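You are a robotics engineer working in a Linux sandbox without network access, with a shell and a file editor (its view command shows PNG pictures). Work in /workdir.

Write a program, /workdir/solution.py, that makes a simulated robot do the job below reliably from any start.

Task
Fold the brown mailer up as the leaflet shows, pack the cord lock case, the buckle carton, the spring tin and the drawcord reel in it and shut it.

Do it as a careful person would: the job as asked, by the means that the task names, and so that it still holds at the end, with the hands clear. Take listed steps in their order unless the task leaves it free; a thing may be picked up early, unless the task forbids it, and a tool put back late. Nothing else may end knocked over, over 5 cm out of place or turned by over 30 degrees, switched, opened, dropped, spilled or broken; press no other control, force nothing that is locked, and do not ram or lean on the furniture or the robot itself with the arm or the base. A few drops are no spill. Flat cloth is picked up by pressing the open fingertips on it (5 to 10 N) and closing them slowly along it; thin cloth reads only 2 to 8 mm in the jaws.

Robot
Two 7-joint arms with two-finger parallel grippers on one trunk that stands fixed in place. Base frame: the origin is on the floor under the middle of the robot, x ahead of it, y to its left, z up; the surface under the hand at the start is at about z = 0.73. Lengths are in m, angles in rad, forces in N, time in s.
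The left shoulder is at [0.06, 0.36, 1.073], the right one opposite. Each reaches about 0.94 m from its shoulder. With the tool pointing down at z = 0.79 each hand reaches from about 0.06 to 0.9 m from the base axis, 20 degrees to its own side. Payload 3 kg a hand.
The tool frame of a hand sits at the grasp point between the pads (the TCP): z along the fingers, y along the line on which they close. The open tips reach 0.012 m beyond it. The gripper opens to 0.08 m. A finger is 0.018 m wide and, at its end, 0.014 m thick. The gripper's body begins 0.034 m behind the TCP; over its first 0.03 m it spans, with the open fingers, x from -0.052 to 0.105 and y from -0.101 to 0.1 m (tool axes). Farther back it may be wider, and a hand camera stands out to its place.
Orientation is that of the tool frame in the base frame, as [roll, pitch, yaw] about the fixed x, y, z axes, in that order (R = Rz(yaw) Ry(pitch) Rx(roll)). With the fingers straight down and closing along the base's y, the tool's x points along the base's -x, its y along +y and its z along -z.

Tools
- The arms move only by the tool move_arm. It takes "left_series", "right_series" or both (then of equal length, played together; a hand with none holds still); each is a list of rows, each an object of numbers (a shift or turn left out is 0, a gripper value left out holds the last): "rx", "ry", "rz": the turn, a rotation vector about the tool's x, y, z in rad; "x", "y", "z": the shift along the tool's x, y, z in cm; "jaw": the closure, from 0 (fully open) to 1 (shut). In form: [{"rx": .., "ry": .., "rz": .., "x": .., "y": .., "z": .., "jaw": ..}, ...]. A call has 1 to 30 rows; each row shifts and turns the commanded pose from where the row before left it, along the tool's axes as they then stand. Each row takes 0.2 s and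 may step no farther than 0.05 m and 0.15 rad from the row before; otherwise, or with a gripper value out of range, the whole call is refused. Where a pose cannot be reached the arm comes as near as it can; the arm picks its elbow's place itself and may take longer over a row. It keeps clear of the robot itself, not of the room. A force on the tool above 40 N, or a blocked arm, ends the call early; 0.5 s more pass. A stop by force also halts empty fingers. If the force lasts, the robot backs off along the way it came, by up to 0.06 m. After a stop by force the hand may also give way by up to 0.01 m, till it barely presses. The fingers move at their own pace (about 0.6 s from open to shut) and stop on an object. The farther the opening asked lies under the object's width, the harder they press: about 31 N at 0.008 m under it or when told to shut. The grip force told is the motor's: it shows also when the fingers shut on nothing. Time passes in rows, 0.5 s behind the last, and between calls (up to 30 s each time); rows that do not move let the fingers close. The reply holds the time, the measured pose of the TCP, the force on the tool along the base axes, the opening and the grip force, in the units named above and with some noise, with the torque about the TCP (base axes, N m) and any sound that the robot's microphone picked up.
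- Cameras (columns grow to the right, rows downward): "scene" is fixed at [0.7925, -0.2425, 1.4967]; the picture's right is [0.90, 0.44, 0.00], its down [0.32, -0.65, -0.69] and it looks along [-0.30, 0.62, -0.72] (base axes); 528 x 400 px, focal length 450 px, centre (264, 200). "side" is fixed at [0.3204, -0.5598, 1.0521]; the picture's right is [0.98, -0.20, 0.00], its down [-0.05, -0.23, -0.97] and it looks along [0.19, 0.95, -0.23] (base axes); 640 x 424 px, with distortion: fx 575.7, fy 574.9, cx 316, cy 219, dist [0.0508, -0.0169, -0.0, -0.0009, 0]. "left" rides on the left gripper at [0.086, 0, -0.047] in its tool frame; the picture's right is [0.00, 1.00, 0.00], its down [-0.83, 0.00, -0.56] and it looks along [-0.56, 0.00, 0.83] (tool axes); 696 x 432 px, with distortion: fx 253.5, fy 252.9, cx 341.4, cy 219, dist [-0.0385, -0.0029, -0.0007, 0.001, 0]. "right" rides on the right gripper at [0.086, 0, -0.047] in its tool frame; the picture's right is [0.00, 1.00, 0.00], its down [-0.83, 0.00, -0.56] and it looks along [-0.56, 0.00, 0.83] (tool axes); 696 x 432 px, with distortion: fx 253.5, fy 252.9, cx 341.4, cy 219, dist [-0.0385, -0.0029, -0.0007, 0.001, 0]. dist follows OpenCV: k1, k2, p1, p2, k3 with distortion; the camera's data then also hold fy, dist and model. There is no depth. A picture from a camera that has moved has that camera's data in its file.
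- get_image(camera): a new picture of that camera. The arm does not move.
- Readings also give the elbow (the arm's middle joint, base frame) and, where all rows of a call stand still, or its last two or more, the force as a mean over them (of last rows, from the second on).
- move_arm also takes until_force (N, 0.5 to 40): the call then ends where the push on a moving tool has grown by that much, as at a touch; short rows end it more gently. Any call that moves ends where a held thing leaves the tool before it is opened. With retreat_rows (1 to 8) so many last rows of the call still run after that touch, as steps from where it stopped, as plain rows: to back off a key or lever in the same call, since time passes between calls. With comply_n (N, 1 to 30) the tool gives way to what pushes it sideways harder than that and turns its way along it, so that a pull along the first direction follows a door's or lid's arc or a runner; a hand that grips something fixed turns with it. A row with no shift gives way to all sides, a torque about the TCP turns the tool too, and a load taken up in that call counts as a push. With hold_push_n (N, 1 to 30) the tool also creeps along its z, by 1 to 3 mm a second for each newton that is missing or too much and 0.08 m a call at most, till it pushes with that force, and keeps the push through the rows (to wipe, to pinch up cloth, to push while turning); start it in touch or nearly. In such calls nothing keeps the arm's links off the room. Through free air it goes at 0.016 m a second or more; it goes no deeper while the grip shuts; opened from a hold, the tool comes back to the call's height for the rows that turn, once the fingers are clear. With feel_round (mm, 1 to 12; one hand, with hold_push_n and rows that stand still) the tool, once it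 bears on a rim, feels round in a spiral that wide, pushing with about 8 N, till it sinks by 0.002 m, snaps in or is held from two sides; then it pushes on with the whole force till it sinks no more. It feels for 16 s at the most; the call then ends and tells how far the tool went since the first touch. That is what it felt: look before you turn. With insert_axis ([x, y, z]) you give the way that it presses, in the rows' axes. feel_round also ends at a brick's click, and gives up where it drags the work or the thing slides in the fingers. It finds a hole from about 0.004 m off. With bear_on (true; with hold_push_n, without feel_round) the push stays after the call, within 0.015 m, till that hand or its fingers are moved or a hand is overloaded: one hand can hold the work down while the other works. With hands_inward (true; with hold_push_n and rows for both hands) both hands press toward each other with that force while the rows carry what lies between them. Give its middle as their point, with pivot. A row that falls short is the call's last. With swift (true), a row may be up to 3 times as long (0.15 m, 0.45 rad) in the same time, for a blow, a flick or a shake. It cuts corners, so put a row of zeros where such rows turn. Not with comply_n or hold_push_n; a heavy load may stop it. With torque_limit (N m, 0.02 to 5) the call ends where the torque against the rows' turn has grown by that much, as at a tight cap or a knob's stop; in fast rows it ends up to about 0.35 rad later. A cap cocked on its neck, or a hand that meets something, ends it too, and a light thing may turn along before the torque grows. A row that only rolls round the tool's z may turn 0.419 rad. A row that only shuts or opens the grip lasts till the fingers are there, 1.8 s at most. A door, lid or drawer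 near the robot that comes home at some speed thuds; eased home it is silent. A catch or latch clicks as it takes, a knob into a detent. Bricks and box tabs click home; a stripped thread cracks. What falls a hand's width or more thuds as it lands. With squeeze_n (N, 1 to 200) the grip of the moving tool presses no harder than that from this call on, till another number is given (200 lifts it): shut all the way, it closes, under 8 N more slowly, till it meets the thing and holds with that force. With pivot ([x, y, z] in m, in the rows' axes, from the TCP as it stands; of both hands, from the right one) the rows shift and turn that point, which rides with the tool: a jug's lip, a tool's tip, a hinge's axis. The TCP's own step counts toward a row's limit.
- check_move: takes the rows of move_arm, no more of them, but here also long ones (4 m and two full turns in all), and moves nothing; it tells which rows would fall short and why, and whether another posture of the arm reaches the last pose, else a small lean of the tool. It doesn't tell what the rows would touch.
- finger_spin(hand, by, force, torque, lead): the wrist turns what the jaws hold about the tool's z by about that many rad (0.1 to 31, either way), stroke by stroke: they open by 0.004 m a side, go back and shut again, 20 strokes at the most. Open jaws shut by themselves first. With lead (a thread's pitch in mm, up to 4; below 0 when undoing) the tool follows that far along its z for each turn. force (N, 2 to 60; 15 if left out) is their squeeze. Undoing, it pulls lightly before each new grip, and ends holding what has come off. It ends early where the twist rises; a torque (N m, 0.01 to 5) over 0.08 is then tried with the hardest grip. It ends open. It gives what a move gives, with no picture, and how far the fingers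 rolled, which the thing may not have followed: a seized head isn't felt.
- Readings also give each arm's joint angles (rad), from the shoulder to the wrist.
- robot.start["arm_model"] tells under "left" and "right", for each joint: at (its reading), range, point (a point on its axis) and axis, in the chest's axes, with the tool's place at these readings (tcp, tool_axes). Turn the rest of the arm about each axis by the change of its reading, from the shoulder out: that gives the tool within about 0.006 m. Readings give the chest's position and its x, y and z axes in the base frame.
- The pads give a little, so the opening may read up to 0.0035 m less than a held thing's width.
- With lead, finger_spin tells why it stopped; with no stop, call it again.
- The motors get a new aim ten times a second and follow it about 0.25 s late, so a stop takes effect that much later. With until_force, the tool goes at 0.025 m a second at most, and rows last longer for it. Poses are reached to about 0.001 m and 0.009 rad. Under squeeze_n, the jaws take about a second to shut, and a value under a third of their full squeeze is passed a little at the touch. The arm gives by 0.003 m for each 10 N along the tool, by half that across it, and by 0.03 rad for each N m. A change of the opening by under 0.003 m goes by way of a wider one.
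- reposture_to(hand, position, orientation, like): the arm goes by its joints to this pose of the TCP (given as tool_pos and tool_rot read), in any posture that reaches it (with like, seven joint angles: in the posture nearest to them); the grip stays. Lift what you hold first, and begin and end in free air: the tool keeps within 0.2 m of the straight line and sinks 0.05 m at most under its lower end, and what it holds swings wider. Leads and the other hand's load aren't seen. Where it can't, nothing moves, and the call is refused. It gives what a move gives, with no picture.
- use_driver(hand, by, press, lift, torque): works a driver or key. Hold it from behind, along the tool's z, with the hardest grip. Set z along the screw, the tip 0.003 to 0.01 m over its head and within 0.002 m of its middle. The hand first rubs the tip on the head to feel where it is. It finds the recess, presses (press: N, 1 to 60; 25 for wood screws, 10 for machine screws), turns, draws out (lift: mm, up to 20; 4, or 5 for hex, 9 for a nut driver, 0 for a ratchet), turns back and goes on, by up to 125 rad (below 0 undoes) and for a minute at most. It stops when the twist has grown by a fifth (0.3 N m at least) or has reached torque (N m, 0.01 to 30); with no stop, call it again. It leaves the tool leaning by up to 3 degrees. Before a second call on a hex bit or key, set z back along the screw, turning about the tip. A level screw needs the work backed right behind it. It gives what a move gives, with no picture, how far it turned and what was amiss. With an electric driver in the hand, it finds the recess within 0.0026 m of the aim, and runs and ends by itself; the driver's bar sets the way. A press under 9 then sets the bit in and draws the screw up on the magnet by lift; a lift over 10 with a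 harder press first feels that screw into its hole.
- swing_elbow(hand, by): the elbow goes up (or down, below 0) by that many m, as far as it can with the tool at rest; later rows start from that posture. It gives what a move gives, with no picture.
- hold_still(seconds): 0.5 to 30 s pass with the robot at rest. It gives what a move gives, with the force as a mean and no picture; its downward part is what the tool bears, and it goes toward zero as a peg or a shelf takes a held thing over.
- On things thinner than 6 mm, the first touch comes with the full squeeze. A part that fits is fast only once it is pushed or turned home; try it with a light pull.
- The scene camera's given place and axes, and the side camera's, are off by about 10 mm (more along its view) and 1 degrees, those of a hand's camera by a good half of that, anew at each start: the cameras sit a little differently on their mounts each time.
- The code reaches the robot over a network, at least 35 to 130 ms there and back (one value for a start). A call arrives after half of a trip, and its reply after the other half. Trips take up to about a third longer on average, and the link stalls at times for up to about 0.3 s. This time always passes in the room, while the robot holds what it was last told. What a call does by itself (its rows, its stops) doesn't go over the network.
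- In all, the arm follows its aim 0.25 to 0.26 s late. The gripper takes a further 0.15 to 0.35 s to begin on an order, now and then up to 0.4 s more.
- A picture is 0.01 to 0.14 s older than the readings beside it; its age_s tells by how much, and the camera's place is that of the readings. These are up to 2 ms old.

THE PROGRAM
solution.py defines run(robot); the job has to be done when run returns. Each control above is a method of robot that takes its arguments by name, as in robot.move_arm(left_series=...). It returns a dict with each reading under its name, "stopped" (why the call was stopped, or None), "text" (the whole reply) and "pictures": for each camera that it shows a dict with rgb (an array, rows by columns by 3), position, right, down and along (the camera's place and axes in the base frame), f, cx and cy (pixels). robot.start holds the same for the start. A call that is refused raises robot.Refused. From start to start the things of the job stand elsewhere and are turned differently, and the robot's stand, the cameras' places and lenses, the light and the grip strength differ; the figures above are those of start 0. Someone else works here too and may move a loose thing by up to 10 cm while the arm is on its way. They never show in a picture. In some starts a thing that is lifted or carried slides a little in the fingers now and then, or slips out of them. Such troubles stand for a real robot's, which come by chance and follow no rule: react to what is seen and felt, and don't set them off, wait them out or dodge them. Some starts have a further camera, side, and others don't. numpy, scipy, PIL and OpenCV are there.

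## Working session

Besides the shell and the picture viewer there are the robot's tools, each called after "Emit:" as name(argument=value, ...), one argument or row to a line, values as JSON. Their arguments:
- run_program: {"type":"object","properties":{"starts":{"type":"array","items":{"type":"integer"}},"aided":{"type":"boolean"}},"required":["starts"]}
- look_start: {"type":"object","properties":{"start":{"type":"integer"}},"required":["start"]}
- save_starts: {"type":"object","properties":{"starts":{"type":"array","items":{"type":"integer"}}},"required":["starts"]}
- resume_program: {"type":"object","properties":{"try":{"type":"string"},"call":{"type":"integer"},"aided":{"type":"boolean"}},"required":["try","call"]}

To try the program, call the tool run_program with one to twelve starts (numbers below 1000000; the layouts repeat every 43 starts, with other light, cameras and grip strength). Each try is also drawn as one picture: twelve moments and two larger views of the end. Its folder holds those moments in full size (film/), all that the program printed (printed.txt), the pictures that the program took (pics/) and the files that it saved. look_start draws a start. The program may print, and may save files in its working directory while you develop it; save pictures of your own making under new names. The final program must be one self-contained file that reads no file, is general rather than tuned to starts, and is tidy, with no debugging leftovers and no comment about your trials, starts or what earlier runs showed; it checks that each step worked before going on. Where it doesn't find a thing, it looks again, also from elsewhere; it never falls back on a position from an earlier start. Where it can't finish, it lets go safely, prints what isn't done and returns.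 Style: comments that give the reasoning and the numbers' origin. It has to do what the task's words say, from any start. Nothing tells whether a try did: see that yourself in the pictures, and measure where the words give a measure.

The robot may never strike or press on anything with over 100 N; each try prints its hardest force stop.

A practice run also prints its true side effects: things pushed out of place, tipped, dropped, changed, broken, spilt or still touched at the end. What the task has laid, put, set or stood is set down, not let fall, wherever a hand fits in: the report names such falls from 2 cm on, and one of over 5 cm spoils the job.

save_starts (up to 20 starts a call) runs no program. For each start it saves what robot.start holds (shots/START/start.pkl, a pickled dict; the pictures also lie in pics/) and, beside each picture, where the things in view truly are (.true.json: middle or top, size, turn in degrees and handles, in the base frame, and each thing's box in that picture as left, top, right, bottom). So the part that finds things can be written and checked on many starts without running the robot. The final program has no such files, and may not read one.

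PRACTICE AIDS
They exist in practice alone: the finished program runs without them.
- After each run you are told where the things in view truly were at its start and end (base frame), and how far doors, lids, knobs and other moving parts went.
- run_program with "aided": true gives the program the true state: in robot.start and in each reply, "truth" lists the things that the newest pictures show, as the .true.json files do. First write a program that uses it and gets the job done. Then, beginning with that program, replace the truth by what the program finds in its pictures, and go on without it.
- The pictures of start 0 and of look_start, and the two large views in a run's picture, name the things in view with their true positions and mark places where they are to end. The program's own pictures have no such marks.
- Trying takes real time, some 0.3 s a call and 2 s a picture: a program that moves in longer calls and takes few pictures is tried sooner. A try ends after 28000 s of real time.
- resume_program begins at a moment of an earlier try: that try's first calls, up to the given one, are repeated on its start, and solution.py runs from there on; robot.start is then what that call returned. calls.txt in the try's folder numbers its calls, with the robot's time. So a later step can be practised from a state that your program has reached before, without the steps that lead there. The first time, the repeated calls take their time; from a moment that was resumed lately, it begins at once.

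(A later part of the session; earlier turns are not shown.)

```bash
cd /workdir; wc -l src/*.py; cat src/g_fold.py
```

```text
  177 src/a_geo.py
  184 src/b_see.py
  137 src/c_find.py
  372 src/d_arm.py
  203 src/e_bot.py
  220 src/f_items.py
  687 src/g_fold.py
   42 src/h_run.py
 2022 total


# ---------------------------------------------------------------- raising the front and back walls
# A crease springs back: bent to an angle, it comes to rest at about 0.6 of what that angle has over 14 degrees.
# So whatever has to stay up by itself is bent well beyond its place. Waypoints are in the mailer's frame.

def turned_round(way):
    """The same waypoints with the camera on the other side of the fingers."""
    return [(w[0], w[1] @ np.diag([-1.0, -1.0, 1.0]), *w[2:]) for w in way]


def variants():
    """The ways of doing a thing from either side, with the camera either way round."""
    return [lambda way, side=side, turn=turn: turn(on_side(side, way)) for side in (1, -1) for turn in (list, turned_round)]


# The corners of the shut fingertips' end, in the tool frame.
TIP_CORNERS = np.array([(x, y, TIP) for x in (-9, 9) for y in (-13.5, 13.5)])


def wedge(turn, roll, tilt, y, z):
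    """The shut fingertips before the front wall, with their foremost corner at y and their lowest at z."""
    R = rot(X, tilt) @ rot(Y, roll) @ rot(Z, turn) @ down(-Y)
    corners = TIP_CORNERS @ R.T
    return vec(35, y - corners[:, 1].max(), z - corners[:, 2].min()), R, 0


def raise_front(bot):
    """One hand holds the blank down; the other works its fingertips under the front wall's edge.

    The fingertips are too blunt to slip under card that lies flat. So one is pressed against the edge (at
    y = -113) and carries it up by friction as the hand rolls; the hand then swivels the other in below it.
    """
    if bot.state.get('front', 0) > 40:
        return
    start = wedge(-8, 0, 2, -124, 20)
    wriggle = [wedge(*w) for w in ((-8, 5, 3, -109.5, 0), (-8, 11, 5, -109, 0), (0, 11, 6, -109, 0), (8, 11, 7, -108.5, 0),
                                   (8, 8, 15, -107.5, 0), (8, 4, 24, -105, 0), (4, 0, 25, -102, 3))]
    # Till the wall stands at 25 degrees, its edge clings to the fingers' side; only then do they get well under it.
    push = [wedge(0, 0, 25, -55.5 - reach * cos(a) - HALF_CARD * sin(a), reach * sin(a) - 7.6)
            for a in range(20, 106, 5) for reach in [np.interp(a, [20, 35, 60], [49, 48, 43])]]
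    work = [start, *wriggle, push[8], push[-1], moved(push[2], y=-30, z=10)]
    # The holding fingertips touch at z = 18, behind the rising wall. Out of line with the push, they let the blank swivel.
    holds = [(abs(x - 35) / 14, [(vec(x, y, z), lean(away, tilt) @ down(camera * away), 78) for z in (50, 23, 14)])
             for x, y, away in ((35, 40, Y), (35, 72, X), (35, 72, -X), (0, 40, Y), (75, 72, X), (-5, 72, -X), (-40, 72, -X), (-75, 72, -X))
             for tilt, camera in ((25, 1), (25, -1), (38, -1))]
    options = []
    for worker in OTHER:
        bot.set_frame(worker, bot.state)
        options += [(*bot.plan(worker, variant(work)), worker, variant) for variant in variants()]
    least, best = UNREACHABLE, None
    for q, cost, worker, variant in sorted(options, key=lambda option: option[1]):
        for swivel, hold in holds:
            if cost + swivel < least:
                swept = bot.arm[worker].balls(q)
                total = cost + swivel + bot.plan(OTHER[worker], variant(hold), None, swept)[1]
                if total < least:
                    least, best = total, (worker, variant, variant(hold), swept)
    if not best:
        raise Trouble('the front wall is out of reach')
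    worker, variant, hold, swept = best
    bot.info = worker, round(least), hold[0][0][:2], round(variant(work)[0][0][0])
    holder = OTHER[worker]
    bot.approach(holder, hold, swept)
    bot.holding[holder] = 'base'
    bot.go(holder, hold[1:2], step=15)
    bot.go(holder, hold[2:], step=4)
    bot.press(holder, 28)
    # Leaning, it has pushed the blank along; drawn back a little, it is ready to take the other hand's push.
    bot.shift(holder, -1.5 * Y)
    bot.approach(worker, variant(work))
    bot.go(worker, variant([wedge(-8, 0, 2, -121, 4)]), step=8)
    bot.go(worker, variant([wedge(-8, 0, 2, -120, 0)] * 2 + [wedge(-8, 0, 2, -109.5, 0)]), step=2, again=0)
    # Where the edge is as seen, it holds the hand back by 3 mm; the rest is what the look was off by.
    off = bot.short(worker)[1] + 3
    for _ in range(3):
        if off < 1.2:
            break
        bot.shift(worker, 2 * Y, step=2, again=0)
        wriggle = [moved(w, y=2) for w in wriggle]
        off = bot.short(worker)[1] + 3
    bot.go(worker, variant([moved(w, y=off) for w in wriggle]), step=1.5, turn=0.035, again=0)
    bot.go(worker, variant(push), step=6)
    bot.wait(3)
    bot.go(worker, variant(push[::-3] + [moved(push[2], y=-30, z=10)]), step=15)
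    bot.rise(worker)
    bot.check(worker, {'front': (55, 35, 80)})
    bot.park(worker)
    bot.release(holder)
    bot.rise(holder)


def front_grip(angle, lift=0, opening=None, up=50, x=63, tilt=25):
    """The jaws on the front wall, which stands at this angle; the hand leans outward along the wall."""
    Q = rot(X, 90 - angle)
    return vec(x, -55.5, HALF_CARD + lift) + Q @ Z * up, Q @ lean(X, tilt) @ down(X), opening


def rocked(state, way):
    """Waypoints on the front wall, where the lid's weight has rocked the base up about the back crease."""
    Q, hinge = rot(X, -state.get('base', 0)), vec(0, 55.5, HALF_CARD)
    return [(hinge + Q @ (p - hinge), Q @ R, opening) for p, R, opening in way]


def pinch(bot, hand, way, kind, leave_room=None):
    """Comes in along the way's first two waypoints and shuts the jaws on the card."""
    bot.approach(hand, way, leave_room)
    bot.holding[hand] = kind
    bot.go(hand, way[1:2], step=15)
    bot.grip(hand, 0)
    still_pinched(bot, hand)


def still_pinched(bot, hand):
    if not 1.5 < bot.width(hand) < 8:
        raise Trouble(f'the {hand} hand has no hold of the {bot.holding[hand]}')


def carry_places(start, goal, step=20):
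    """The places that the blank passes, turning about its middle (y = 80), which goes straight."""
    def middle(place):
        return vec(place['x'] - 80 * sin(place['yaw']), place['y'] + 80 * cos(place['yaw']))

    turn = wrap(goal['yaw'] - start['yaw'])
    places = []
    for share in np.linspace(0, 1, 2 + int(max(distance(start, goal), 4 * abs(turn)) / step)):
        (x, y), yaw = middle(start) + share * (middle(goal) - middle(start)), start['yaw'] + share * turn
        places.append({'x': x + 80 * sin(yaw), 'y': y - 80 * cos(yaw), 'yaw': yaw})
    return places


def bring(bot, goal):
    """Carries the mailer to the goal by its front wall, in two goes where one arm cannot turn it so far."""
    def way_of(hand, variant, tilt, places):
        angle = max(64, bot.state['front'])
        # Lifted by 45 mm it clears what lies about; the tuck's end trails on the table.
        grips = variant([front_grip(a, lift, w, up, 58, tilt) for a, lift, w, up in
                         ((angle, 0, 44, 95), (angle, 0, 44, 49), (max(angle, 70), 45, 0, 49), (max(angle, 70), 0, 0, 49))])
        way = rocked(bot.state, grips[:2])
        for place, grip in [(place, grips[2]) for place in places] + [(places[-1], grips[3])]:
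            R = rot(Z, place['yaw'])
            way.append(bot.to_frame(hand, (vec(place['x'], place['y'], TABLE) + R @ grip[0], R @ grip[1])))
        return way

    for _ in range(3):
        if near(bot.state, goal, 20, 6):
            return
        for hand in OTHER:
            bot.release(hand)
            bot.set_frame(hand, bot.state)
        whole = carry_places(bot.state, goal, 60)
        options = []
        for penalty, places in ((0, whole), (8, whole[:len(whole) // 2 + 1])):
            options += [(bot.plan(hand, way_of(hand, variant, tilt, places))[1] + penalty, hand, variant, tilt, places)
                        for hand in OTHER for variant in variants() for tilt in (0, 25)]
            cost, *best = min(options, key=lambda option: option[0])
            if cost < 8:
                break
        hand, places = best[0], best[-1]
        pinch(bot, hand, way_of(*best), 'front wall')
        way = way_of(*best)
        bot.go(hand, way[2:-1], step=20, turn=0.1)
        bot.go(hand, way[-1:], step=12)
        bot.expect(places[-1])
        bot.release(hand)
        bot.rise(hand)
        bot.look([hand], {'front': 15})
    if not near(bot.state, goal, 20, 6):
        raise Trouble('the mailer is not at the place of work')


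def tip_up_base(bot):
    """The back wall has no free edge to get under. So the lid is held down and the base is swung up about the
    back crease by the front wall; laid down again, it leaves the lid standing off the table."""
    def grip(angle, opening=None, up=48):
        return front_grip(angle, 0, opening, up, 55, 0)

    def tipped(angle):
        # The front wall leans back meanwhile, so that the hand can stay nearly upright.
        return moved(grip(angle + np.interp(angle, [0, 25, 65], [72, 50, 30])), y=111 * (1 - cos(angle)), z=111 * sin(angle))

    if bot.state.get('back', 0) > 12 and bot.state['front'] > 62:
        return
    bring(bot, bot.first_place)
    angle = max(64, bot.state['front'])
    hold = [(vec(*p), lean(-X, 25) @ down(-X), 70) for p in
            ((-64, 165, 40), (-64, 165, 22), (-64, 165, 12), (-64, 165, 32), (-194, 165, 82), (-194, 125, 182))]
    work = rocked(bot.state, [grip(angle, 44, 95), grip(angle)]) + [tipped(25), tipped(50), tipped(65), grip(125)]
    bot.set_frame('right', bot.state)
    bot.approach('left', hold, bot.sweep('right', work))
    bot.holding['left'] = 'lid'
    bot.go('left', hold[1:2])
    bot.go('left', hold[2:3] * 2, step=4)
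    pinch(bot, 'right', work, 'front wall')
    bot.expect({'base': 14, 'back': 14, 'lid': 5})
    bot.go('right', [tipped(a) for a in [*range(0, 65, 5), *range(65, 29, -5)]], step=12)
    bot.go('left', hold[3:])
    del bot.holding['left']
    bot.go('right', [tipped(a) for a in range(25, -1, -5)], step=12)
    still_pinched(bot, 'right')
    bot.go('right', [grip(a) for a in [*range(79, 126, 7), 125]])
    bot.wait(4)
    bot.go('right', [grip(a) for a in range(121, 71, -7)])
    bot.release('right')
    bot.rise('right')
    bot.check('right', {'front': (70, 62, 85), 'back': (18, 10, 40), 'base': (16, -5, 40)})


def raise_back(bot):
    """The left hand's fingers get under the tuck's end and push lid and back wall over; the right holds a flap down."""
    def push(angle, reach, tilt, up=0):
        """The fingers' side, `up` mm from their end, at this reach from the back crease."""
        point = vec(np.interp(angle, [70, 110], [40, -45]), 55.5 + reach * cos(angle), reach * sin(angle))
        return touching(point, lean(Y, tilt) @ down(-Y), (9, 0, TIP - up), 0)

    def under_tuck(angle):
        # The tuck's end (217 mm out) is let slide down the fingers: friction then helps to lift it and cannot jam it.
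        return push(angle, 217, np.interp(angle, [20, 60], [15, 33]), np.interp(angle - rest, [0, 8, 40], [30, 22, 15]))

    if bot.state['back'] > 65:
        return
    bring(bot, bot.first_place)
    # The holding hand stands clear of the wing's sweep, and upright, so that its camera passes over low things.
    hold = [(vec(188, 0, z), down(X), 80) for z in (55, 19, 12)]
    bot.approach('right', hold)
    bot.holding['right'] = 'flap'
    bot.go('right', hold[1:2], step=12)
    bot.go('right', hold[2:], step=4)
    bot.press('right', 22)
    bot.expect({'base': 0})
    rest = bot.state['back'] + 0.73 * bot.state.get('lid', 0)
    under = [moved(under_tuck(rest), y=20, z=40), moved(under_tuck(rest), y=10)] + [under_tuck(a) for a in np.arange(rest + 8, 62, 8)]
    # Pushed there, the lid's crease bears 0.7 of the back crease's load and bends by 10 degrees without giving. Nearer
    # in it would bear less, but on the way the fingertips catch in the tuck's crease (166 mm out) and buckle the lid.
    over = [push(a, np.interp(a, [70, 80], [195, 188]), np.interp(a, [120, 140], [35, 25])) for a in (*range(70, 131, 10), 139)]
    bot.approach('left', under + over)
    bot.go('left', under[1:] + over[:-1], step=20)
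    bot.go('left', over[-1:], step=8)
    bot.wait(12)
    bot.expect({'back': 74})
    bot.go('left', over[::-1] + [push(55, 215, 20)], step=30)
    bot.rise('left')
    bot.release('right')
    bot.rise('right')
    bot.check('right', {'back': (76, 65, 90), 'lid': (4, -8, 14)})


# ---------------------------------------------------------------- ears and side walls
# Waypoints are written for the right side and mirrored for the left.

def lid_grip(hand, angle, lift=0, opening=None, out=0, bend=0):
    """The jaws on the lid's upper corner, the back wall standing at this angle."""
    Q, way_in = rot(X, angle + bend), unit([-1, -1, 0])
    crease = vec(0, 55.5, HALF_CARD + lift) + rot(X, angle) @ Y * 58
    return on_side(SIDE[hand], [(crease + Q @ (vec(74, 99.5, 0) - out * way_in), Q @ axes(way_in, -Z), opening)])[0]


def hold_lid(bot, hand):
    """Takes the lid's corner, where the hand is out of the other's way, slides the mailer to the place of work
    and presses it down."""
    if bot.holding.get(hand) == 'lid':
        return
    if not near(bot.state, bot.place, 200, 15):
        bring(bot, bot.place)
    angle, bend = bot.state['back'], bot.state.get('lid', 0)
    bot.set_frame(hand, bot.state)
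    way = [lid_grip(hand, angle, 0, 60, 70, bend), lid_grip(hand, angle, bend=bend)]
    shift = rot(Z, -bot.state['yaw']) @ vec(bot.place['x'] - bot.state['x'], bot.place['y'] - bot.state['y'], 0)
    pinch(bot, hand, way + [moved(lid_grip(hand, *p), *shift) for p in ((92, 0), (70, 85))], 'lid')
    if not near(bot.state, bot.place, 15, 4):
        bot.release(OTHER[hand])
        bot.set_frame(hand, bot.place)
        bot.go(hand, [lid_grip(hand, angle, 2, bend=bend)], step=15, turn=0.05)
        bot.expect(bot.place)
    bot.go(hand, [lid_grip(hand, angle, -4, bend=bend)], step=2)
    bot.go(hand, [lid_grip(hand, 82, -4)], step=6)
    bot.expect({'back': 82, 'lid': 0})


def back_ear_start(angle):
    """The rear finger's pad behind the back ear; the open jaws then reach round it."""
    out = rot(Z, -0.6 * max(angle, 0)) @ X
    opening = np.interp(angle, [10, 50], [44, 26])
    point = vec(90, 59, 32) + rot(Z, -angle) @ vec(35, HALF_CARD, 0)
    return touching(point, lean(out, 22) @ down(out), (-9, -opening / 2, TIP), opening)


def back_ear_push(angle):
    """The inner finger of the open hand against the back ear, 38 mm from its crease."""
    along, normal = rot(Z, -angle) @ X, rot(Z, -angle) @ Y
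    # The middle of the fingertip keeps this far from the card's middle.
    away = HALF_CARD + 7.5 * abs(normal[0]) + 9 * abs(normal[1])
    return touching(vec(90, 59, 30) + 38 * along + away * normal, lean(-Y, 15) @ down(-Y), (0, 47.5, TIP), 80)


def fold_back_ear(bot, hand):
    """Bends the ear to 145 degrees, so that it rests at 73. The wing above it leaves no room for a pinch."""
< truncated lines 307-379 >
...older_at(z) for z in lifts], hand: on_side(side, ramp)}, step=12)
    except Trouble:
        # What is held aloft is set down before it is let go of.
        bot.go(holder, [holder_at(0)], step=12, again=0)
        raise
    bot.go(hand, on_side(side, up), step=12)
    bot.wait(2)
    bot.go(hand, on_side(side, up[::-2] + [moved(up[0], 30)]), step=30)
    bot.rise(hand)
    bot.check(hand, {f'{hand} outer wall': (46, 30, 70)})
    still_pinched(bot, holder)


def prepare_side(bot, hand):
    """Folds in the ears of this hand's side, and leaves the side flap resting half raised."""
    holder = OTHER[hand]
    if bot.state.get(f'{hand} outer wall', 0) > 28:
        return
    hold_lid(bot, holder)
    fold_ears(bot, hand)
    raise_flap(bot, hand)
    # If the lid has slid in the jaws, it is taken anew for the next step.
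    if np.abs(bot.to_frame(holder, (vec(bot.state['x'], bot.state['y'], TABLE), np.eye(3)))[0]).max() > 5:
        bot.release(holder)


# ---------------------------------------------------------------- rolling the side walls in

def straddle(pad, z, opening, y=-12):
    """The jaws across the side wall, the inner pad at x = pad and the fingertips at z."""
    return vec(pad + opening / 2, y, z + TIP), down(-Y), opening


def corner_grip(x, y, z, opening, turn, tilt=0, roll=0):
    """The jaws aslant across the front corner, given by the outer finger's pad."""
    out, along = rot(Z, -turn) @ X, rot(Z, -turn) @ Y
    return touching(vec(x, y, z), lean(out, tilt) @ lean(-along, roll) @ down(-along), (0, -opening / 2, TIP), opening)


def flap_upright(bot, hand):
    """Waypoints from beside the resting flap till it stands nearly upright, with the hand turning meanwhile."""
    # The ears press the flap down as their walls are set upright. At 14 degrees the fingertips graze the table.
    angle = bot.state[f'{hand} outer wall']
    angle = 14 if angle < 36 else min(angle - 13, 50)
    ramp = [flap_ramp(a, np.interp(a, [25, 45], [25, 35])) for a in np.linspace(angle, 60, 5)]
    return [moved(ramp[0], 25, 0, 40), moved(ramp[0], 25)] + ramp + [flap_peg(135, 91, 35, 30, -25)]


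def wall_angles(hand, *angles):
    return dict(zip((f'{hand} outer wall', f'{hand} wall top', f'{hand} inner wall'), angles))


def is_curled(bot, hand):
    """Whether the flap has been rolled before and has sprung back."""
    return wrap(bot.state.get(f'{hand} wall top', 0) + bot.state.get(f'{hand} inner wall', 0) - 90) > -20


def push_curled(bot, hand, y):
    """The outer finger pushes a curled flap upright; the inner one then comes over its end and presses it down."""
    way = [straddle(*p, y) for p in ((76, 90, 80), (76, 30, 80), (48, 40, 80), (30, 48, 80), (17, 52, 80),
                                     (47, 52, 50), (47, 44, 50), (47, 35, 50))]
    bot.approach(hand, on_side(SIDE[hand], way))
    bot.go(hand, on_side(SIDE[hand], way[1:5]), step=10)
    bot.go(hand, on_side(SIDE[hand], way[5:6] * 4 + way[6:]), step=5)


def set_front(bot, hand, angle, tilt):
    """Pinches the front wall, if it is not held yet, and presses it down at this angle."""
    if bot.holding.get(hand) != 'front wall':
        way = [front_grip(bot.state['front'], 0, opening, up, 68, tilt) for opening, up in ((50, 100), (None, 50))]
        pinch(bot, hand, on_side(SIDE[hand], way), 'front wall')
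    bot.go(hand, on_side(SIDE[hand], [front_grip(angle, -3.5, x=68, tilt=tilt)] * 2), step=2)
    bot.expect({'front': min(angle, 89)})


def seat_wall(bot, hand, y):
    """Closes the jaws on the doubled wall and presses its top down with the palm till both tabs click home."""
    def both_pads(z, opening, x=90):
        return straddle(x - opening / 2, z, opening, y)

    def go(way, **options):
        bot.go(hand, on_side(SIDE[hand], way), **options)

    bot.clicks = 0
    go([straddle(*p, y) for p in ((52, 33, 45), (57, 28, 40), (62, 24, 35), (67, 22, 30), (72, 22, 24), (78, 22, 18))], step=4)
    go([both_pads(20, 14, 88)] * 2, step=6)
    # The wall is three cards thick, 9.4 mm. A hard grip would pry its top up.
    bot.holding[hand] = 'side wall'
    bot.grip(hand, 0, squeeze=10)
    if bot.width(hand) > 20:
        raise Trouble(f'the {hand} inner wall is jammed')
    if bot.width(hand) < 6:
        bot.expect(wall_angles(hand, 18, 30, 0))
        raise Trouble(f'the {hand} flap has slipped past the finger')
    if bot.holding[OTHER[hand]] == 'lid':
        # The front ear props the wall's top up unless the front wall is upright. The back ear is now
        # clamped in the doubled wall, so the other hand is free to change over.
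        bot.expect({**wall_angles(hand, 90, 85, 95), 'front': 83, 'back': 87, 'lid': 3})
        try:
            set_front(bot, OTHER[hand], 90, 27)
        except (Trouble, bot.robot.Refused):
            bot.release(OTHER[hand])
            set_front(bot, OTHER[hand], 90, 21)
    # The tabs slip into their slots only while the wall is held loosely.
    for light in (9, 7, 4):
        bot.grip(hand, light)
        go([both_pads(12, light)], step=3)
        go([both_pads(9, light)] * 2, step=3)
        go([both_pads(9, 14)] * 3)
        go([straddle(70, 9, 30, y)] * 2 + [straddle(70, 25, 30, y)])
        if bot.clicks >= 2:
            break
        go([both_pads(20, 14, 88)] * 2, step=6)
        bot.grip(hand, 0)
    bot.park(OTHER[hand])
    bot.release(hand)
    bot.rise(hand)
    # Where clicks were missed, the look has to tell.
    if bot.clicks < 2:
        bot.check(hand, wall_angles(hand, (90, 80, 100), (86, 60, 120), (94, 60, 130)))
    bot.settle({**wall_angles(hand, 90, 88, 92), f'{hand} front ear': 90, f'{hand} back ear': 90})
    bot.look([hand])


def roll_wall(bot, hand, fold, y):
    """Lets fold() put the flap over the ears, then seats it. Let go of too soon, a flap springs back curled."""
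    try:
        if is_curled(bot, hand):
            push_curled(bot, hand, y)
        else:
            fold(bot)
        seat_wall(bot, hand, y)
    except Trouble:
        if is_curled(bot, hand):
            bot.expect({**wall_angles(hand, 42, 52, 62), **({'front': 68, 'back': 70} if hand == 'right' else {})})
        raise


def fold_right_flap(bot):
    """The ears fit under the wall's top only if the front and back walls stand upright. The left hand sets the
    back wall so; the right catches the front wall with its outer finger while the inner one folds the flap over."""
    up = flap_upright(bot, 'right') + [flap_peg(*p) for p in ((128, 93, 35, 60, -25), (120, 94, 32, 90, -28),
                                                              (107, 95, 26, 110, -30), (95, 96, 18, 125, -34))]
    catch = [corner_grip(120, -78, 76, 56, 55, 20, 4)] + [
        corner_grip(*p, 66, 70, 23, 12) for p in ((110, -90, 68), (100, -92, 58), (92, -90, 49), (92, -74, 49), (92, -54.5, 49))]
    fold = [corner_grip(*p) for p in ((93, -54, 48, 64, 60, 18, 12), (94, -53.5, 47, 60, 50, 11, 12), (95, -52.5, 43, 56, 43, 4, 8))]
    square = [corner_grip(*p) for p in ((97, -53, 42, 54, 25), (98, -50, 42, 52, 10), (98, -40, 40, 50, 0), (97, -22, 35, 50, 0))]
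    bot.approach('right', up + catch + fold + square)
    bot.go('right', up[1:] + catch[:2], step=11)
    bot.go('left', [lid_grip('left', 92, -6, bend=-1)], step=8)
    bot.go('right', catch[2:], step=8)
    bot.expect(wall_angles('right', 90, 90, 30))
    bot.go('right', fold, step=5, turn=0.08)
    bot.go('right', square, step=6, turn=0.1)


def fold_left_flap(bot):
    """The outer finger pushes the flap over, the inner one draws its end down inside."""
    up = flap_upright(bot, 'left') + [flap_peg(*p) for p in ((128, 93, 35, 60, -20), (120, 94, 32, 90, -12),
                                                             (107, 95, 26, 90, -12), (95, 96, 18, 90, -12))]
    over = [straddle(*p) for p in ((90, 98, 50), (72, 88, 50), (60, 76, 50), (50, 63, 55))]
    inside = [straddle(*p) for p in ((48, 50, 55), (47, 44, 50), (47, 35, 50))]
    bot.approach('left', on_side(-1, up + over + inside))
    bot.go('left', on_side(-1, up[1:]), step=12)
    set_front(bot, 'right', 90, 25)
    bot.expect(wall_angles('left', 90, 90, 30))
    bot.go('left', on_side(-1, over), step=8)
    bot.go('left', on_side(-1, inside), step=5)


def roll_right(bot):
    if 'right inner wall' not in bot.settled:
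        hold_lid(bot, 'left')
        if is_curled(bot, 'right'):
            bot.go('left', [lid_grip('left', 92, -6, bend=-1)], step=8)
            bot.expect({'back': 87, 'lid': 3})
        roll_wall(bot, 'right', fold_right_flap, -22)


def roll_left(bot):
    """The right wall now keeps the back wall up."""
    if 'left inner wall' not in bot.settled:
        bot.release('left')
        bring(bot, bot.place)
        # Till the flap is up, the front wall leans out: upright, its ear would dig into the flap and jam it.
        set_front(bot, 'right', 90 if is_curled(bot, 'left') else 82, 25)
        roll_wall(bot, 'left', fold_left_flap, -12)
    bot.settle({'front': 89, 'base': 0})


# ---------------------------------------------------------------- shutting the lid

def sideways(tilt=75):
    return lean(X, tilt) @ down(-X)


def hold_ledge(bot, hand):
    """Lays both fingers on a side wall's top (61 mm high) and presses with about 20 N. They spread as wide as
    that side's wing allows, so that the mailer cannot swivel."""
    y, opening = (-1, 76) if f'{hand} wing' in bot.settled else (-17, 50)

    def ledge(z):
        return touching(vec(91, y, 61 + z), sideways(79), (-9, 0, TIP), opening)

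    if bot.holding.get(hand) == 'ledge':
        return
    way = on_side(SIDE[hand], [moved(ledge(30), 50), ledge(12), ledge(0), ledge(-8)])
    bot.approach(hand, way)
    bot.holding[hand] = 'ledge'
    bot.go(hand, way[1:3], step=25)
    bot.go(hand, way[3:] * 2, step=3)


def turn_tuck(bot, most, lid_rest):
    """The left hand pinches the tuck and turns it about its crease, while the lid gives way backward."""
    def grip(lid, tuck, out=0, opening=None):
        R, Q = lean(X, 55) @ down(-X), rot(X, lid + tuck)
        return vec(0, 55.5, 59.5) + rot(X, lid) @ Z * 107.6 + Q @ (vec(62, 0, 35) - out * R[:, 2]), Q @ R, opening

    hold_ledge(bot, 'right')
    start = bot.state['back'] + bot.state['lid'] - 90, bot.state.get('tuck', 0)
    bent, rest = (-12, most), (lid_rest - 5, 50)
    pinch(bot, 'left', on_side(-1, [grip(*start, 50, 50), grip(*start), grip(*bent), grip(*rest, 60)]), 'tuck')
    bot.go('left', on_side(-1, [grip(*angles) for angles in
                                [*np.linspace(start, bent, 12), *[bent] * 4, *np.linspace(bent, rest, 7)]]))
    bot.grip('left', 24)
    bot.go('left', on_side(-1, [grip(*rest, 60)]))
    del bot.holding['left']
    bot.rise('left')
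    bot.expect({'lid': lid_rest})
    bot.check('left', {'tuck': (46, 30, 70)})


def bend_tuck(bot):
    if bot.state.get('tuck', 0) < 30:
        bring(bot, bot.place)
        turn_tuck(bot, 100, 4)


def bend_wing(bot, hand):
    """A finger pushes the wing round from behind; the jaws then squeeze it flat on the lid, so that it rests at 93."""
    def push(angle):
        opening, reach = np.interp(angle, [30, 70, 90, 135], [10, 40, 40, 28]), np.interp(angle, [60, 90, 135], [40, 27, 32])
        # The front finger pushes first, with its outer face; from 90 degrees on it pulls with its pad.
        spot = (9, -opening / 2 - np.interp(angle, [70, 90], [13.5, 0]), TIP)
        return touching(vec(82, 55.5, 120) + rot(Z, -angle) @ vec(reach, HALF_CARD, 0), sideways(), spot, opening)

    def go(way, **options):
        bot.go(hand, on_side(SIDE[hand], way), **options)

    if bot.state.get(f'{hand} wing', 0) > 84:
        return
    bring(bot, bot.place)
    hold_ledge(bot, OTHER[hand])
    behind = moved(push(-12), y=22)
    bot.approach(hand, on_side(SIDE[hand], [moved(behind, 40), behind, push(50), push(135)]))
    go([behind])
    go([push(a) for a in range(0, 91, 10)], step=8)
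    go([push(a) for a in range(99, 136, 9)], step=6)
    (x, _, z), R, _ = moved(push(135), -3)
    go([(vec(x, 51, z), R, 18), (vec(x, 53, z), R, 10)])
    go([(vec(x, 54, z), R, 3)] * 6)
    go([(vec(x, 45, z), R, 50)] * 3 + [(vec(x + 90, 45, z), R, 50)])
    bot.rise(hand)
    bot.check(hand, {f'{hand} wing': (95, 84, 115)})
    bot.settle({f'{hand} wing': 95})


def shut_lid(bot):
    """The right hand's open jaws stand like a roof over the lid's front edge: the front finger bends the tuck
    in, then the rear one presses the lid down till the tuck is behind the front wall."""
    def on_lid(slope):
        point = vec(68, 55.5, 59.5) + rot(X, -slope) @ vec(0, -90, HALF_CARD)
        return touching(point, sideways(), (-9, -13.5, TIP), 0)

    def roof(slope, tuck, tilt, opening):
        """The front pad on the tuck, 30 mm from its crease. The back wall gives way by 3 mm."""
        point = vec(0, 58.5, 59.5) + rot(X, -slope) @ (-107.6 * Y + rot(X, tuck) @ vec(0, -30, HALF_CARD))
        return touching(point, lean(-Y, tilt) @ down(X), (0, opening / 2, TIP), opening)

    def flat(y, z):
        """Upright, given by the rear pad."""
        return touching(vec(0, y, z), down(X), (0, -25, TIP), 50)

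    if bot.state['lid'] < 18:
        bring(bot, bot.place)
    hold_ledge(bot, 'left')
    bot.release('right')
    if bot.state['lid'] < 18:
        # The lid is first pushed down from behind, so that it rests leaning forward.
        bot.approach('right', [moved(on_lid(98), 60), on_lid(98), on_lid(30)])
        bot.go('right', [on_lid(98)])
        bot.go('right', [on_lid(a) for a in range(90, 29, -5)], step=10)
        bot.go('right', [on_lid(a) for a in range(40, 71, 10)] + [moved(on_lid(70), 40, 0, 30)])
        bot.expect({'lid': 27})
    slope, tuck = 180 - bot.state['back'] - bot.state['lid'], bot.state['tuck']
    if slope > 20:
        # The rear finger keeps well off the lid at first: it would catch in the tuck's crease.
        low = max(slope - 12, 35)
        bend = [roof(*r) for r in np.linspace((slope, tuck, 0, 60), (low, 104, 0, 56), 7)]
        # Opened by 42 mm and tipped by 46 degrees less the lid's slope, the jaws have both fingertips on the card.
        lower = [roof(s, 106, 46 - s, 42) for s in np.linspace(low, 20, 7)]
        bot.approach('right', [moved(bend[0], z=30)] + bend + lower)
        bot.go('right', bend + lower, step=4, turn=0.06)
        # The rear finger keeps the lid down while the front one rises clear of the front wall.
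        _, y, z = lower[-1][0] + lower[-1][1] @ vec(0, -21, TIP)
        bot.go('right', [flat(y, z - 3), flat(y - 5, 68)], step=4, turn=0.06)
    else:
        bot.approach('right', [flat(-30, 110), flat(-30, 60)])
    bot.go('right', [flat(-30, 59.5)] * 2, step=4)
    bot.wait(2)
    bot.rise('right')
    bot.release('left')
    bot.rise('left')
    bot.expect({'lid': 180 - bot.state['back'], 'tuck': 90})
    bot.look_from_both_sides()
    if abs(bot.state['back'] + bot.state['lid'] - 180) > 10:
        raise Trouble('the lid has not stayed shut')
```

```bash
cd /workdir; dev/s.sh 063_start17 2 | cut -c1-230; cat dev/s.sh; cat src/h_run.py
```

```text
[14] === 2 raising the front wall t=27 real 79
[15] swing l cost 1.8 [0.2 0.2 0.3 2.2 -0.1 0.7 -2.4] 
[16] LOOK l 0.92 err(1.2,-1.1) -0.3 
[17] approach:971 l [-35 40 50] e [-0.5 -0.5 -0.6] F [0.5 -0.6 0. ] w 79.8 | M(-1,1,1) y0 t0
[18] raise_front:1359 l [-35 40 23] e [-0.6 0. 0.4] F [-0.1 0.5 -0.5] w 79.8 | M(-1,1,2) y0 t0
[19] raise_front:1360 l [-35 40 14] e [0.4 1.3 4.4] F [-1.7 -3.2 11.1] w 79.8 | M(0,2,2) y0 t0
[20] press:756 l [-35 40 9] e [0.5 1.2 9.1] F [-5.5 -7.7 22.8] w 79.8 | M(0,2,1) y0 t0
[21] press:756 l [-35 40 7] e [0.5 1.2 10.7] F [-3.5 -7.4 23.6] w 79.8 | M(0,2,1) y0 t0
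[22] press:756 l [-35 40 6] e [0.5 1.3 11.9] F [-5.4 -10.2 31.5] w 79.8 | M(0,2,1) y0 t0
[23] raise_front:1363 l [-35 39 6] e [0.5 2.8 11.9] F [-5.3 -7.4 29.4] w 79.8 | M(0,2,1) y0 t0
[24] swing r cost 6.5 [-0.2 0.5 1.1 2.2 -0.6 0.9 -2.1] 
[25] LOOK r 1.00 err(0.1,0.8) -0.1 
[26] approach:971 r [-35 -135 33] e [-2.2 -1. 1.3] F [-0.2 -0.1 0.4] w 0.0 | M(0,0,1) y0 t0
[27] raise_front:1365 r [-35 -132 17] e [0.1 -0.3 0.4] F [0.1 -0.2 0.6] w 0.0 | M(0,0,1) y0 t0
[28] raise_front:1366 r [-35 -121 13] e [-0.2 -2.8 0.1] F [2.9 -8. 3.7] w 0.0 | M(0,0,1) y0 t0
[30] raise_front:1375 r [-35 -116 18] e [-1.1 -6.2 -2.7] F [2.9 -12.8 -1.1] w 0.0 | F=7 M(-0,3,2) y-1 t0
[31] STOP stopped in row 18 (right hand): the force on the tool passed its limit at 40 N
[32] after_stop:736 l [-34 47 18] e [0. 0. 0.] F [-3.9 9.9 26.1] w 79.8 | F=39 M(-1,12,1) y-1 t0
[32] raise_front:1376 r [-37 -66 65] e [-0.6 -0.7 1. ] F [0. -0.8 -1. ] w 0.0 | F=39 M(-1,10,1) y-1 t0
raising the front wall: the left hand fell short
[33] release:987 l [-35 75 68] e [0. 0. 0.] F [0.4 -0.1 0.1] w 79.8 | F=39 M(0,9,2) y-1 t0
[34] release:987 r [-37 -93 135] e [0.2 0.3 0.1] F [-0.2 0. -0.2] w 50.2 | F=39 M(0,6,2) y-1 t0
[35] let_go:996 r [-37 -93 200] e [-0.2 0.3 0.1] F [-0.8 -0.3 -0.3] w 50.2 | F=39 M(0,6,2) y-1 t0
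[36] swing r cost 0.4 [-0.1 -1. 0. 2.8 0. 1.4 -0.1] 
[37] swing:853 l [-97 108 200] e [-0.1 1.3 -0.2] F [0.4 1.1 -0.2] w 79.8 | F=39 M(-49,50,2) y11 t0
[38] swing l cost 0.4 [0.4 -0.3 -0.1 2.5 -0. 1. -1.3] 
[39] swing r cost 0.4 [0.5 -0.2 -0.1 2.4 -0. 1. -1.1] 
[41] LOOK lr 0.73 err(0.1,0.8) -0.4 
[42] swing l cost 2.5 [-0.4 0.4 0.8 2.1 -0.4 0.8 -2.3] 
[43] LOOK l 0.69 err(0.6,-0.9) -0.3 
[44] approach:971 l [-35 40 50] e [1. -1. -0.4] F [0.3 0.5 0.4] w 79.8 | F=39 M(-1,1,2) y0 t0
[45] raise_front:1359 l [-35 40 23] e [0.6 -0.6 -0.1] F [-0.3 -0.5 0.1] w 79.8 | F=39 M(-1,1,2) y0 t0
[46] raise_front:1360 l [-35 40 14] e [1.8 0.9 4.1] F [-1.2 -4. 11.4] w 79.8 | F=39 M(1,3,2) y0 t0
[47] press:756 l [-35 40 9] e [1.8 0.9 8.8] F [-1.9 -7.9 23.6] w 79.8 | F=39 M(1,3,1) y0 t0
[48] press:756 l [-35 40 8] e [1.8 0.9 10.1] F [-3.5 -8.3 25.6] w 79.8 | F=39 M(1,3,1) y0 t0
[49] raise_front:1363 l [-35 39 8] e [1.8 2.4 10. ] F [-2.3 -6. 26.5] w 79.8 | F=39 M(1,3,1) y0 t0
[50] swing r cost 6.0 [-0.1 0.5 1.1 2.1 -0.6 0.9 -2.1] 
[51] LOOK r 0.57 err(-1.0,-3.6) -0.3 
raising the front wall: the mailer does not look as it should
[52] release:987 l [-35 75 70] e [0.4 -0.1 1.4] F [0.2 0.6 0. ] w 79.8 | F=39 M(-0,4,2) y0 t0
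[53] let_go:996 l [-35 75 200] e [-1.1 -1.8 -0.5] F [-0.5 -0. 0.1] w 79.8 | F=39 M(-0,4,2) y0 t0
[55] swing r cost 2.4 [-0.1 -1. 0. 2.8 0. 1.4 -0.1] 
[56] swing l cost 0.4 [0.2 -0.3 0.1 2.5 0. 1. -1.3] 
[57] swing r cost 0.4 [0.5 -0.2 -0.1 2.4 -0. 1. -1.1] 
[59] LOOK lr 0.77 err(0.4,0.0) -0.2 
[60] swing l cost 2.5 [-0.4 0.4 0.8 2.1 -0.4 0.8 -2.3] 
[61] LOOK l 0.67 err(0.7,-1.6) -0.3 
[62] approach:971 l [-35 40 50] e [0.2 -1.3 -0.2] F [-0.4 -0. 2.5] w 79.8 | F=39 M(-1,2,2) y0 t0
[63] raise_front:1359 l [-35 40 23] e [0.6 -0.5 0.6] F [0.5 0.8 -0.3] w 79.8 | F=39 M(-1,2,2) y0 t0
[64] raise_front:1360 l [-35 40 14] e [1.5 0.7 4.1] F [-0.7 -5.4 11.3] w 79.8 | F=39 M(0,2,2) y0 t0
[65] press:756 l [-35 40 9] e [1.6 0.6 8.8] F [-2.9 -4.7 20.6] w 79.8 | F=39 M(0,2,1) y0 t0
[66] press:756 l [-35 40 7] e [1.6 0.6 10.9] F [-6.3 -10.4 28.8] w 79.8 | F=39 M(0,2,1) y0 t0
[67] raise_front:1363 l [-35 38 7] e [1.6 2.1 10.9] F [-4.3 -7.3 27.1] w 79.8 | F=39 M(0,2,1) y0 t0
[68] swing r cost 6.1 [-0.1 0.5 1.1 2.1 -0.6 0.9 -2.1] 
[69] LOOK r 0.58 err(-0.5,-2.4) -0.3 
raising the front wall: the mailer does not look as it should
[70] release:987 l [-35 75 69] e [-0.4 -0.8 -0.1] F [-0.1 1.1 -1.4] w 79.8 | F=39 M(0,2,2) y0 t0
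[71] let_go:996 l [-35 75 200] e [-0.1 0.3 0.7] F [0.8 -0.1 -1.1] w 79.8 | F=39 M(0,2,2) y0 t0
Not done: raising the front wall
[71] === end t=155 real 244 F=39 M(0,2,2) y0 t0
#!/bin/bash
# s.sh run step [grep] : compact log of one step
sed -n "/=== $2 /,/=== [0-9e]/p" /workdir/runs/$1/dbg.txt | sed -E 's/ q \[.*//; s/ [A-Za-z]+=-?[0-9]+\?//g; s/ +/ /g; s/\[ /[/g; s/ \(the readings are from.*//' | grep -E "${3:-.}" | cut -c1-170


# ---------------------------------------------------------------- the job

STEPS = [('finding the things', survey),
         ('making room', make_room),
         ('raising the front wall', raise_front),
         ('bending the back crease', tip_up_base),
         ('raising the back wall', raise_back),
         ('folding in the left ears', lambda bot: prepare_side(bot, 'left')),
         ('folding in the right ears', lambda bot: prepare_side(bot, 'right')),
         ('rolling in the right wall', roll_right),
         ('rolling in the left wall', roll_left),
         *[(f'packing the {name}', lambda bot, name=name: pack(bot, name)) for name in PACKING],
         ('bending the tuck', bend_tuck),
         ('bending the left wing', lambda bot: bend_wing(bot, 'left')),
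         ('bending the right wing', lambda bot: bend_wing(bot, 'right')),
         ('shutting the lid', shut_lid)]
ATTEMPTS = 6


def achieve(bot, name, step):
    """Tries a step till its checks pass; before each new attempt the hands let go and the mailer is found anew."""
    for attempt in range(ATTEMPTS):
        try:
            if attempt and bot.place:
                bot.look_from_both_sides()
            step(bot)
            return True
        except (Trouble, bot.robot.Refused) as trouble:
            print(f'{name}: {trouble}')
            bot.let_go()
    return False


def run(robot):
    bot = Bot(robot)
    for number, (name, step) in enumerate(STEPS):
        if not achieve(bot, name, step):
            print('Not done:', ', '.join(name for name, _ in STEPS[number:]))
            return
    print('The mailer is folded, packed and shut.')
```

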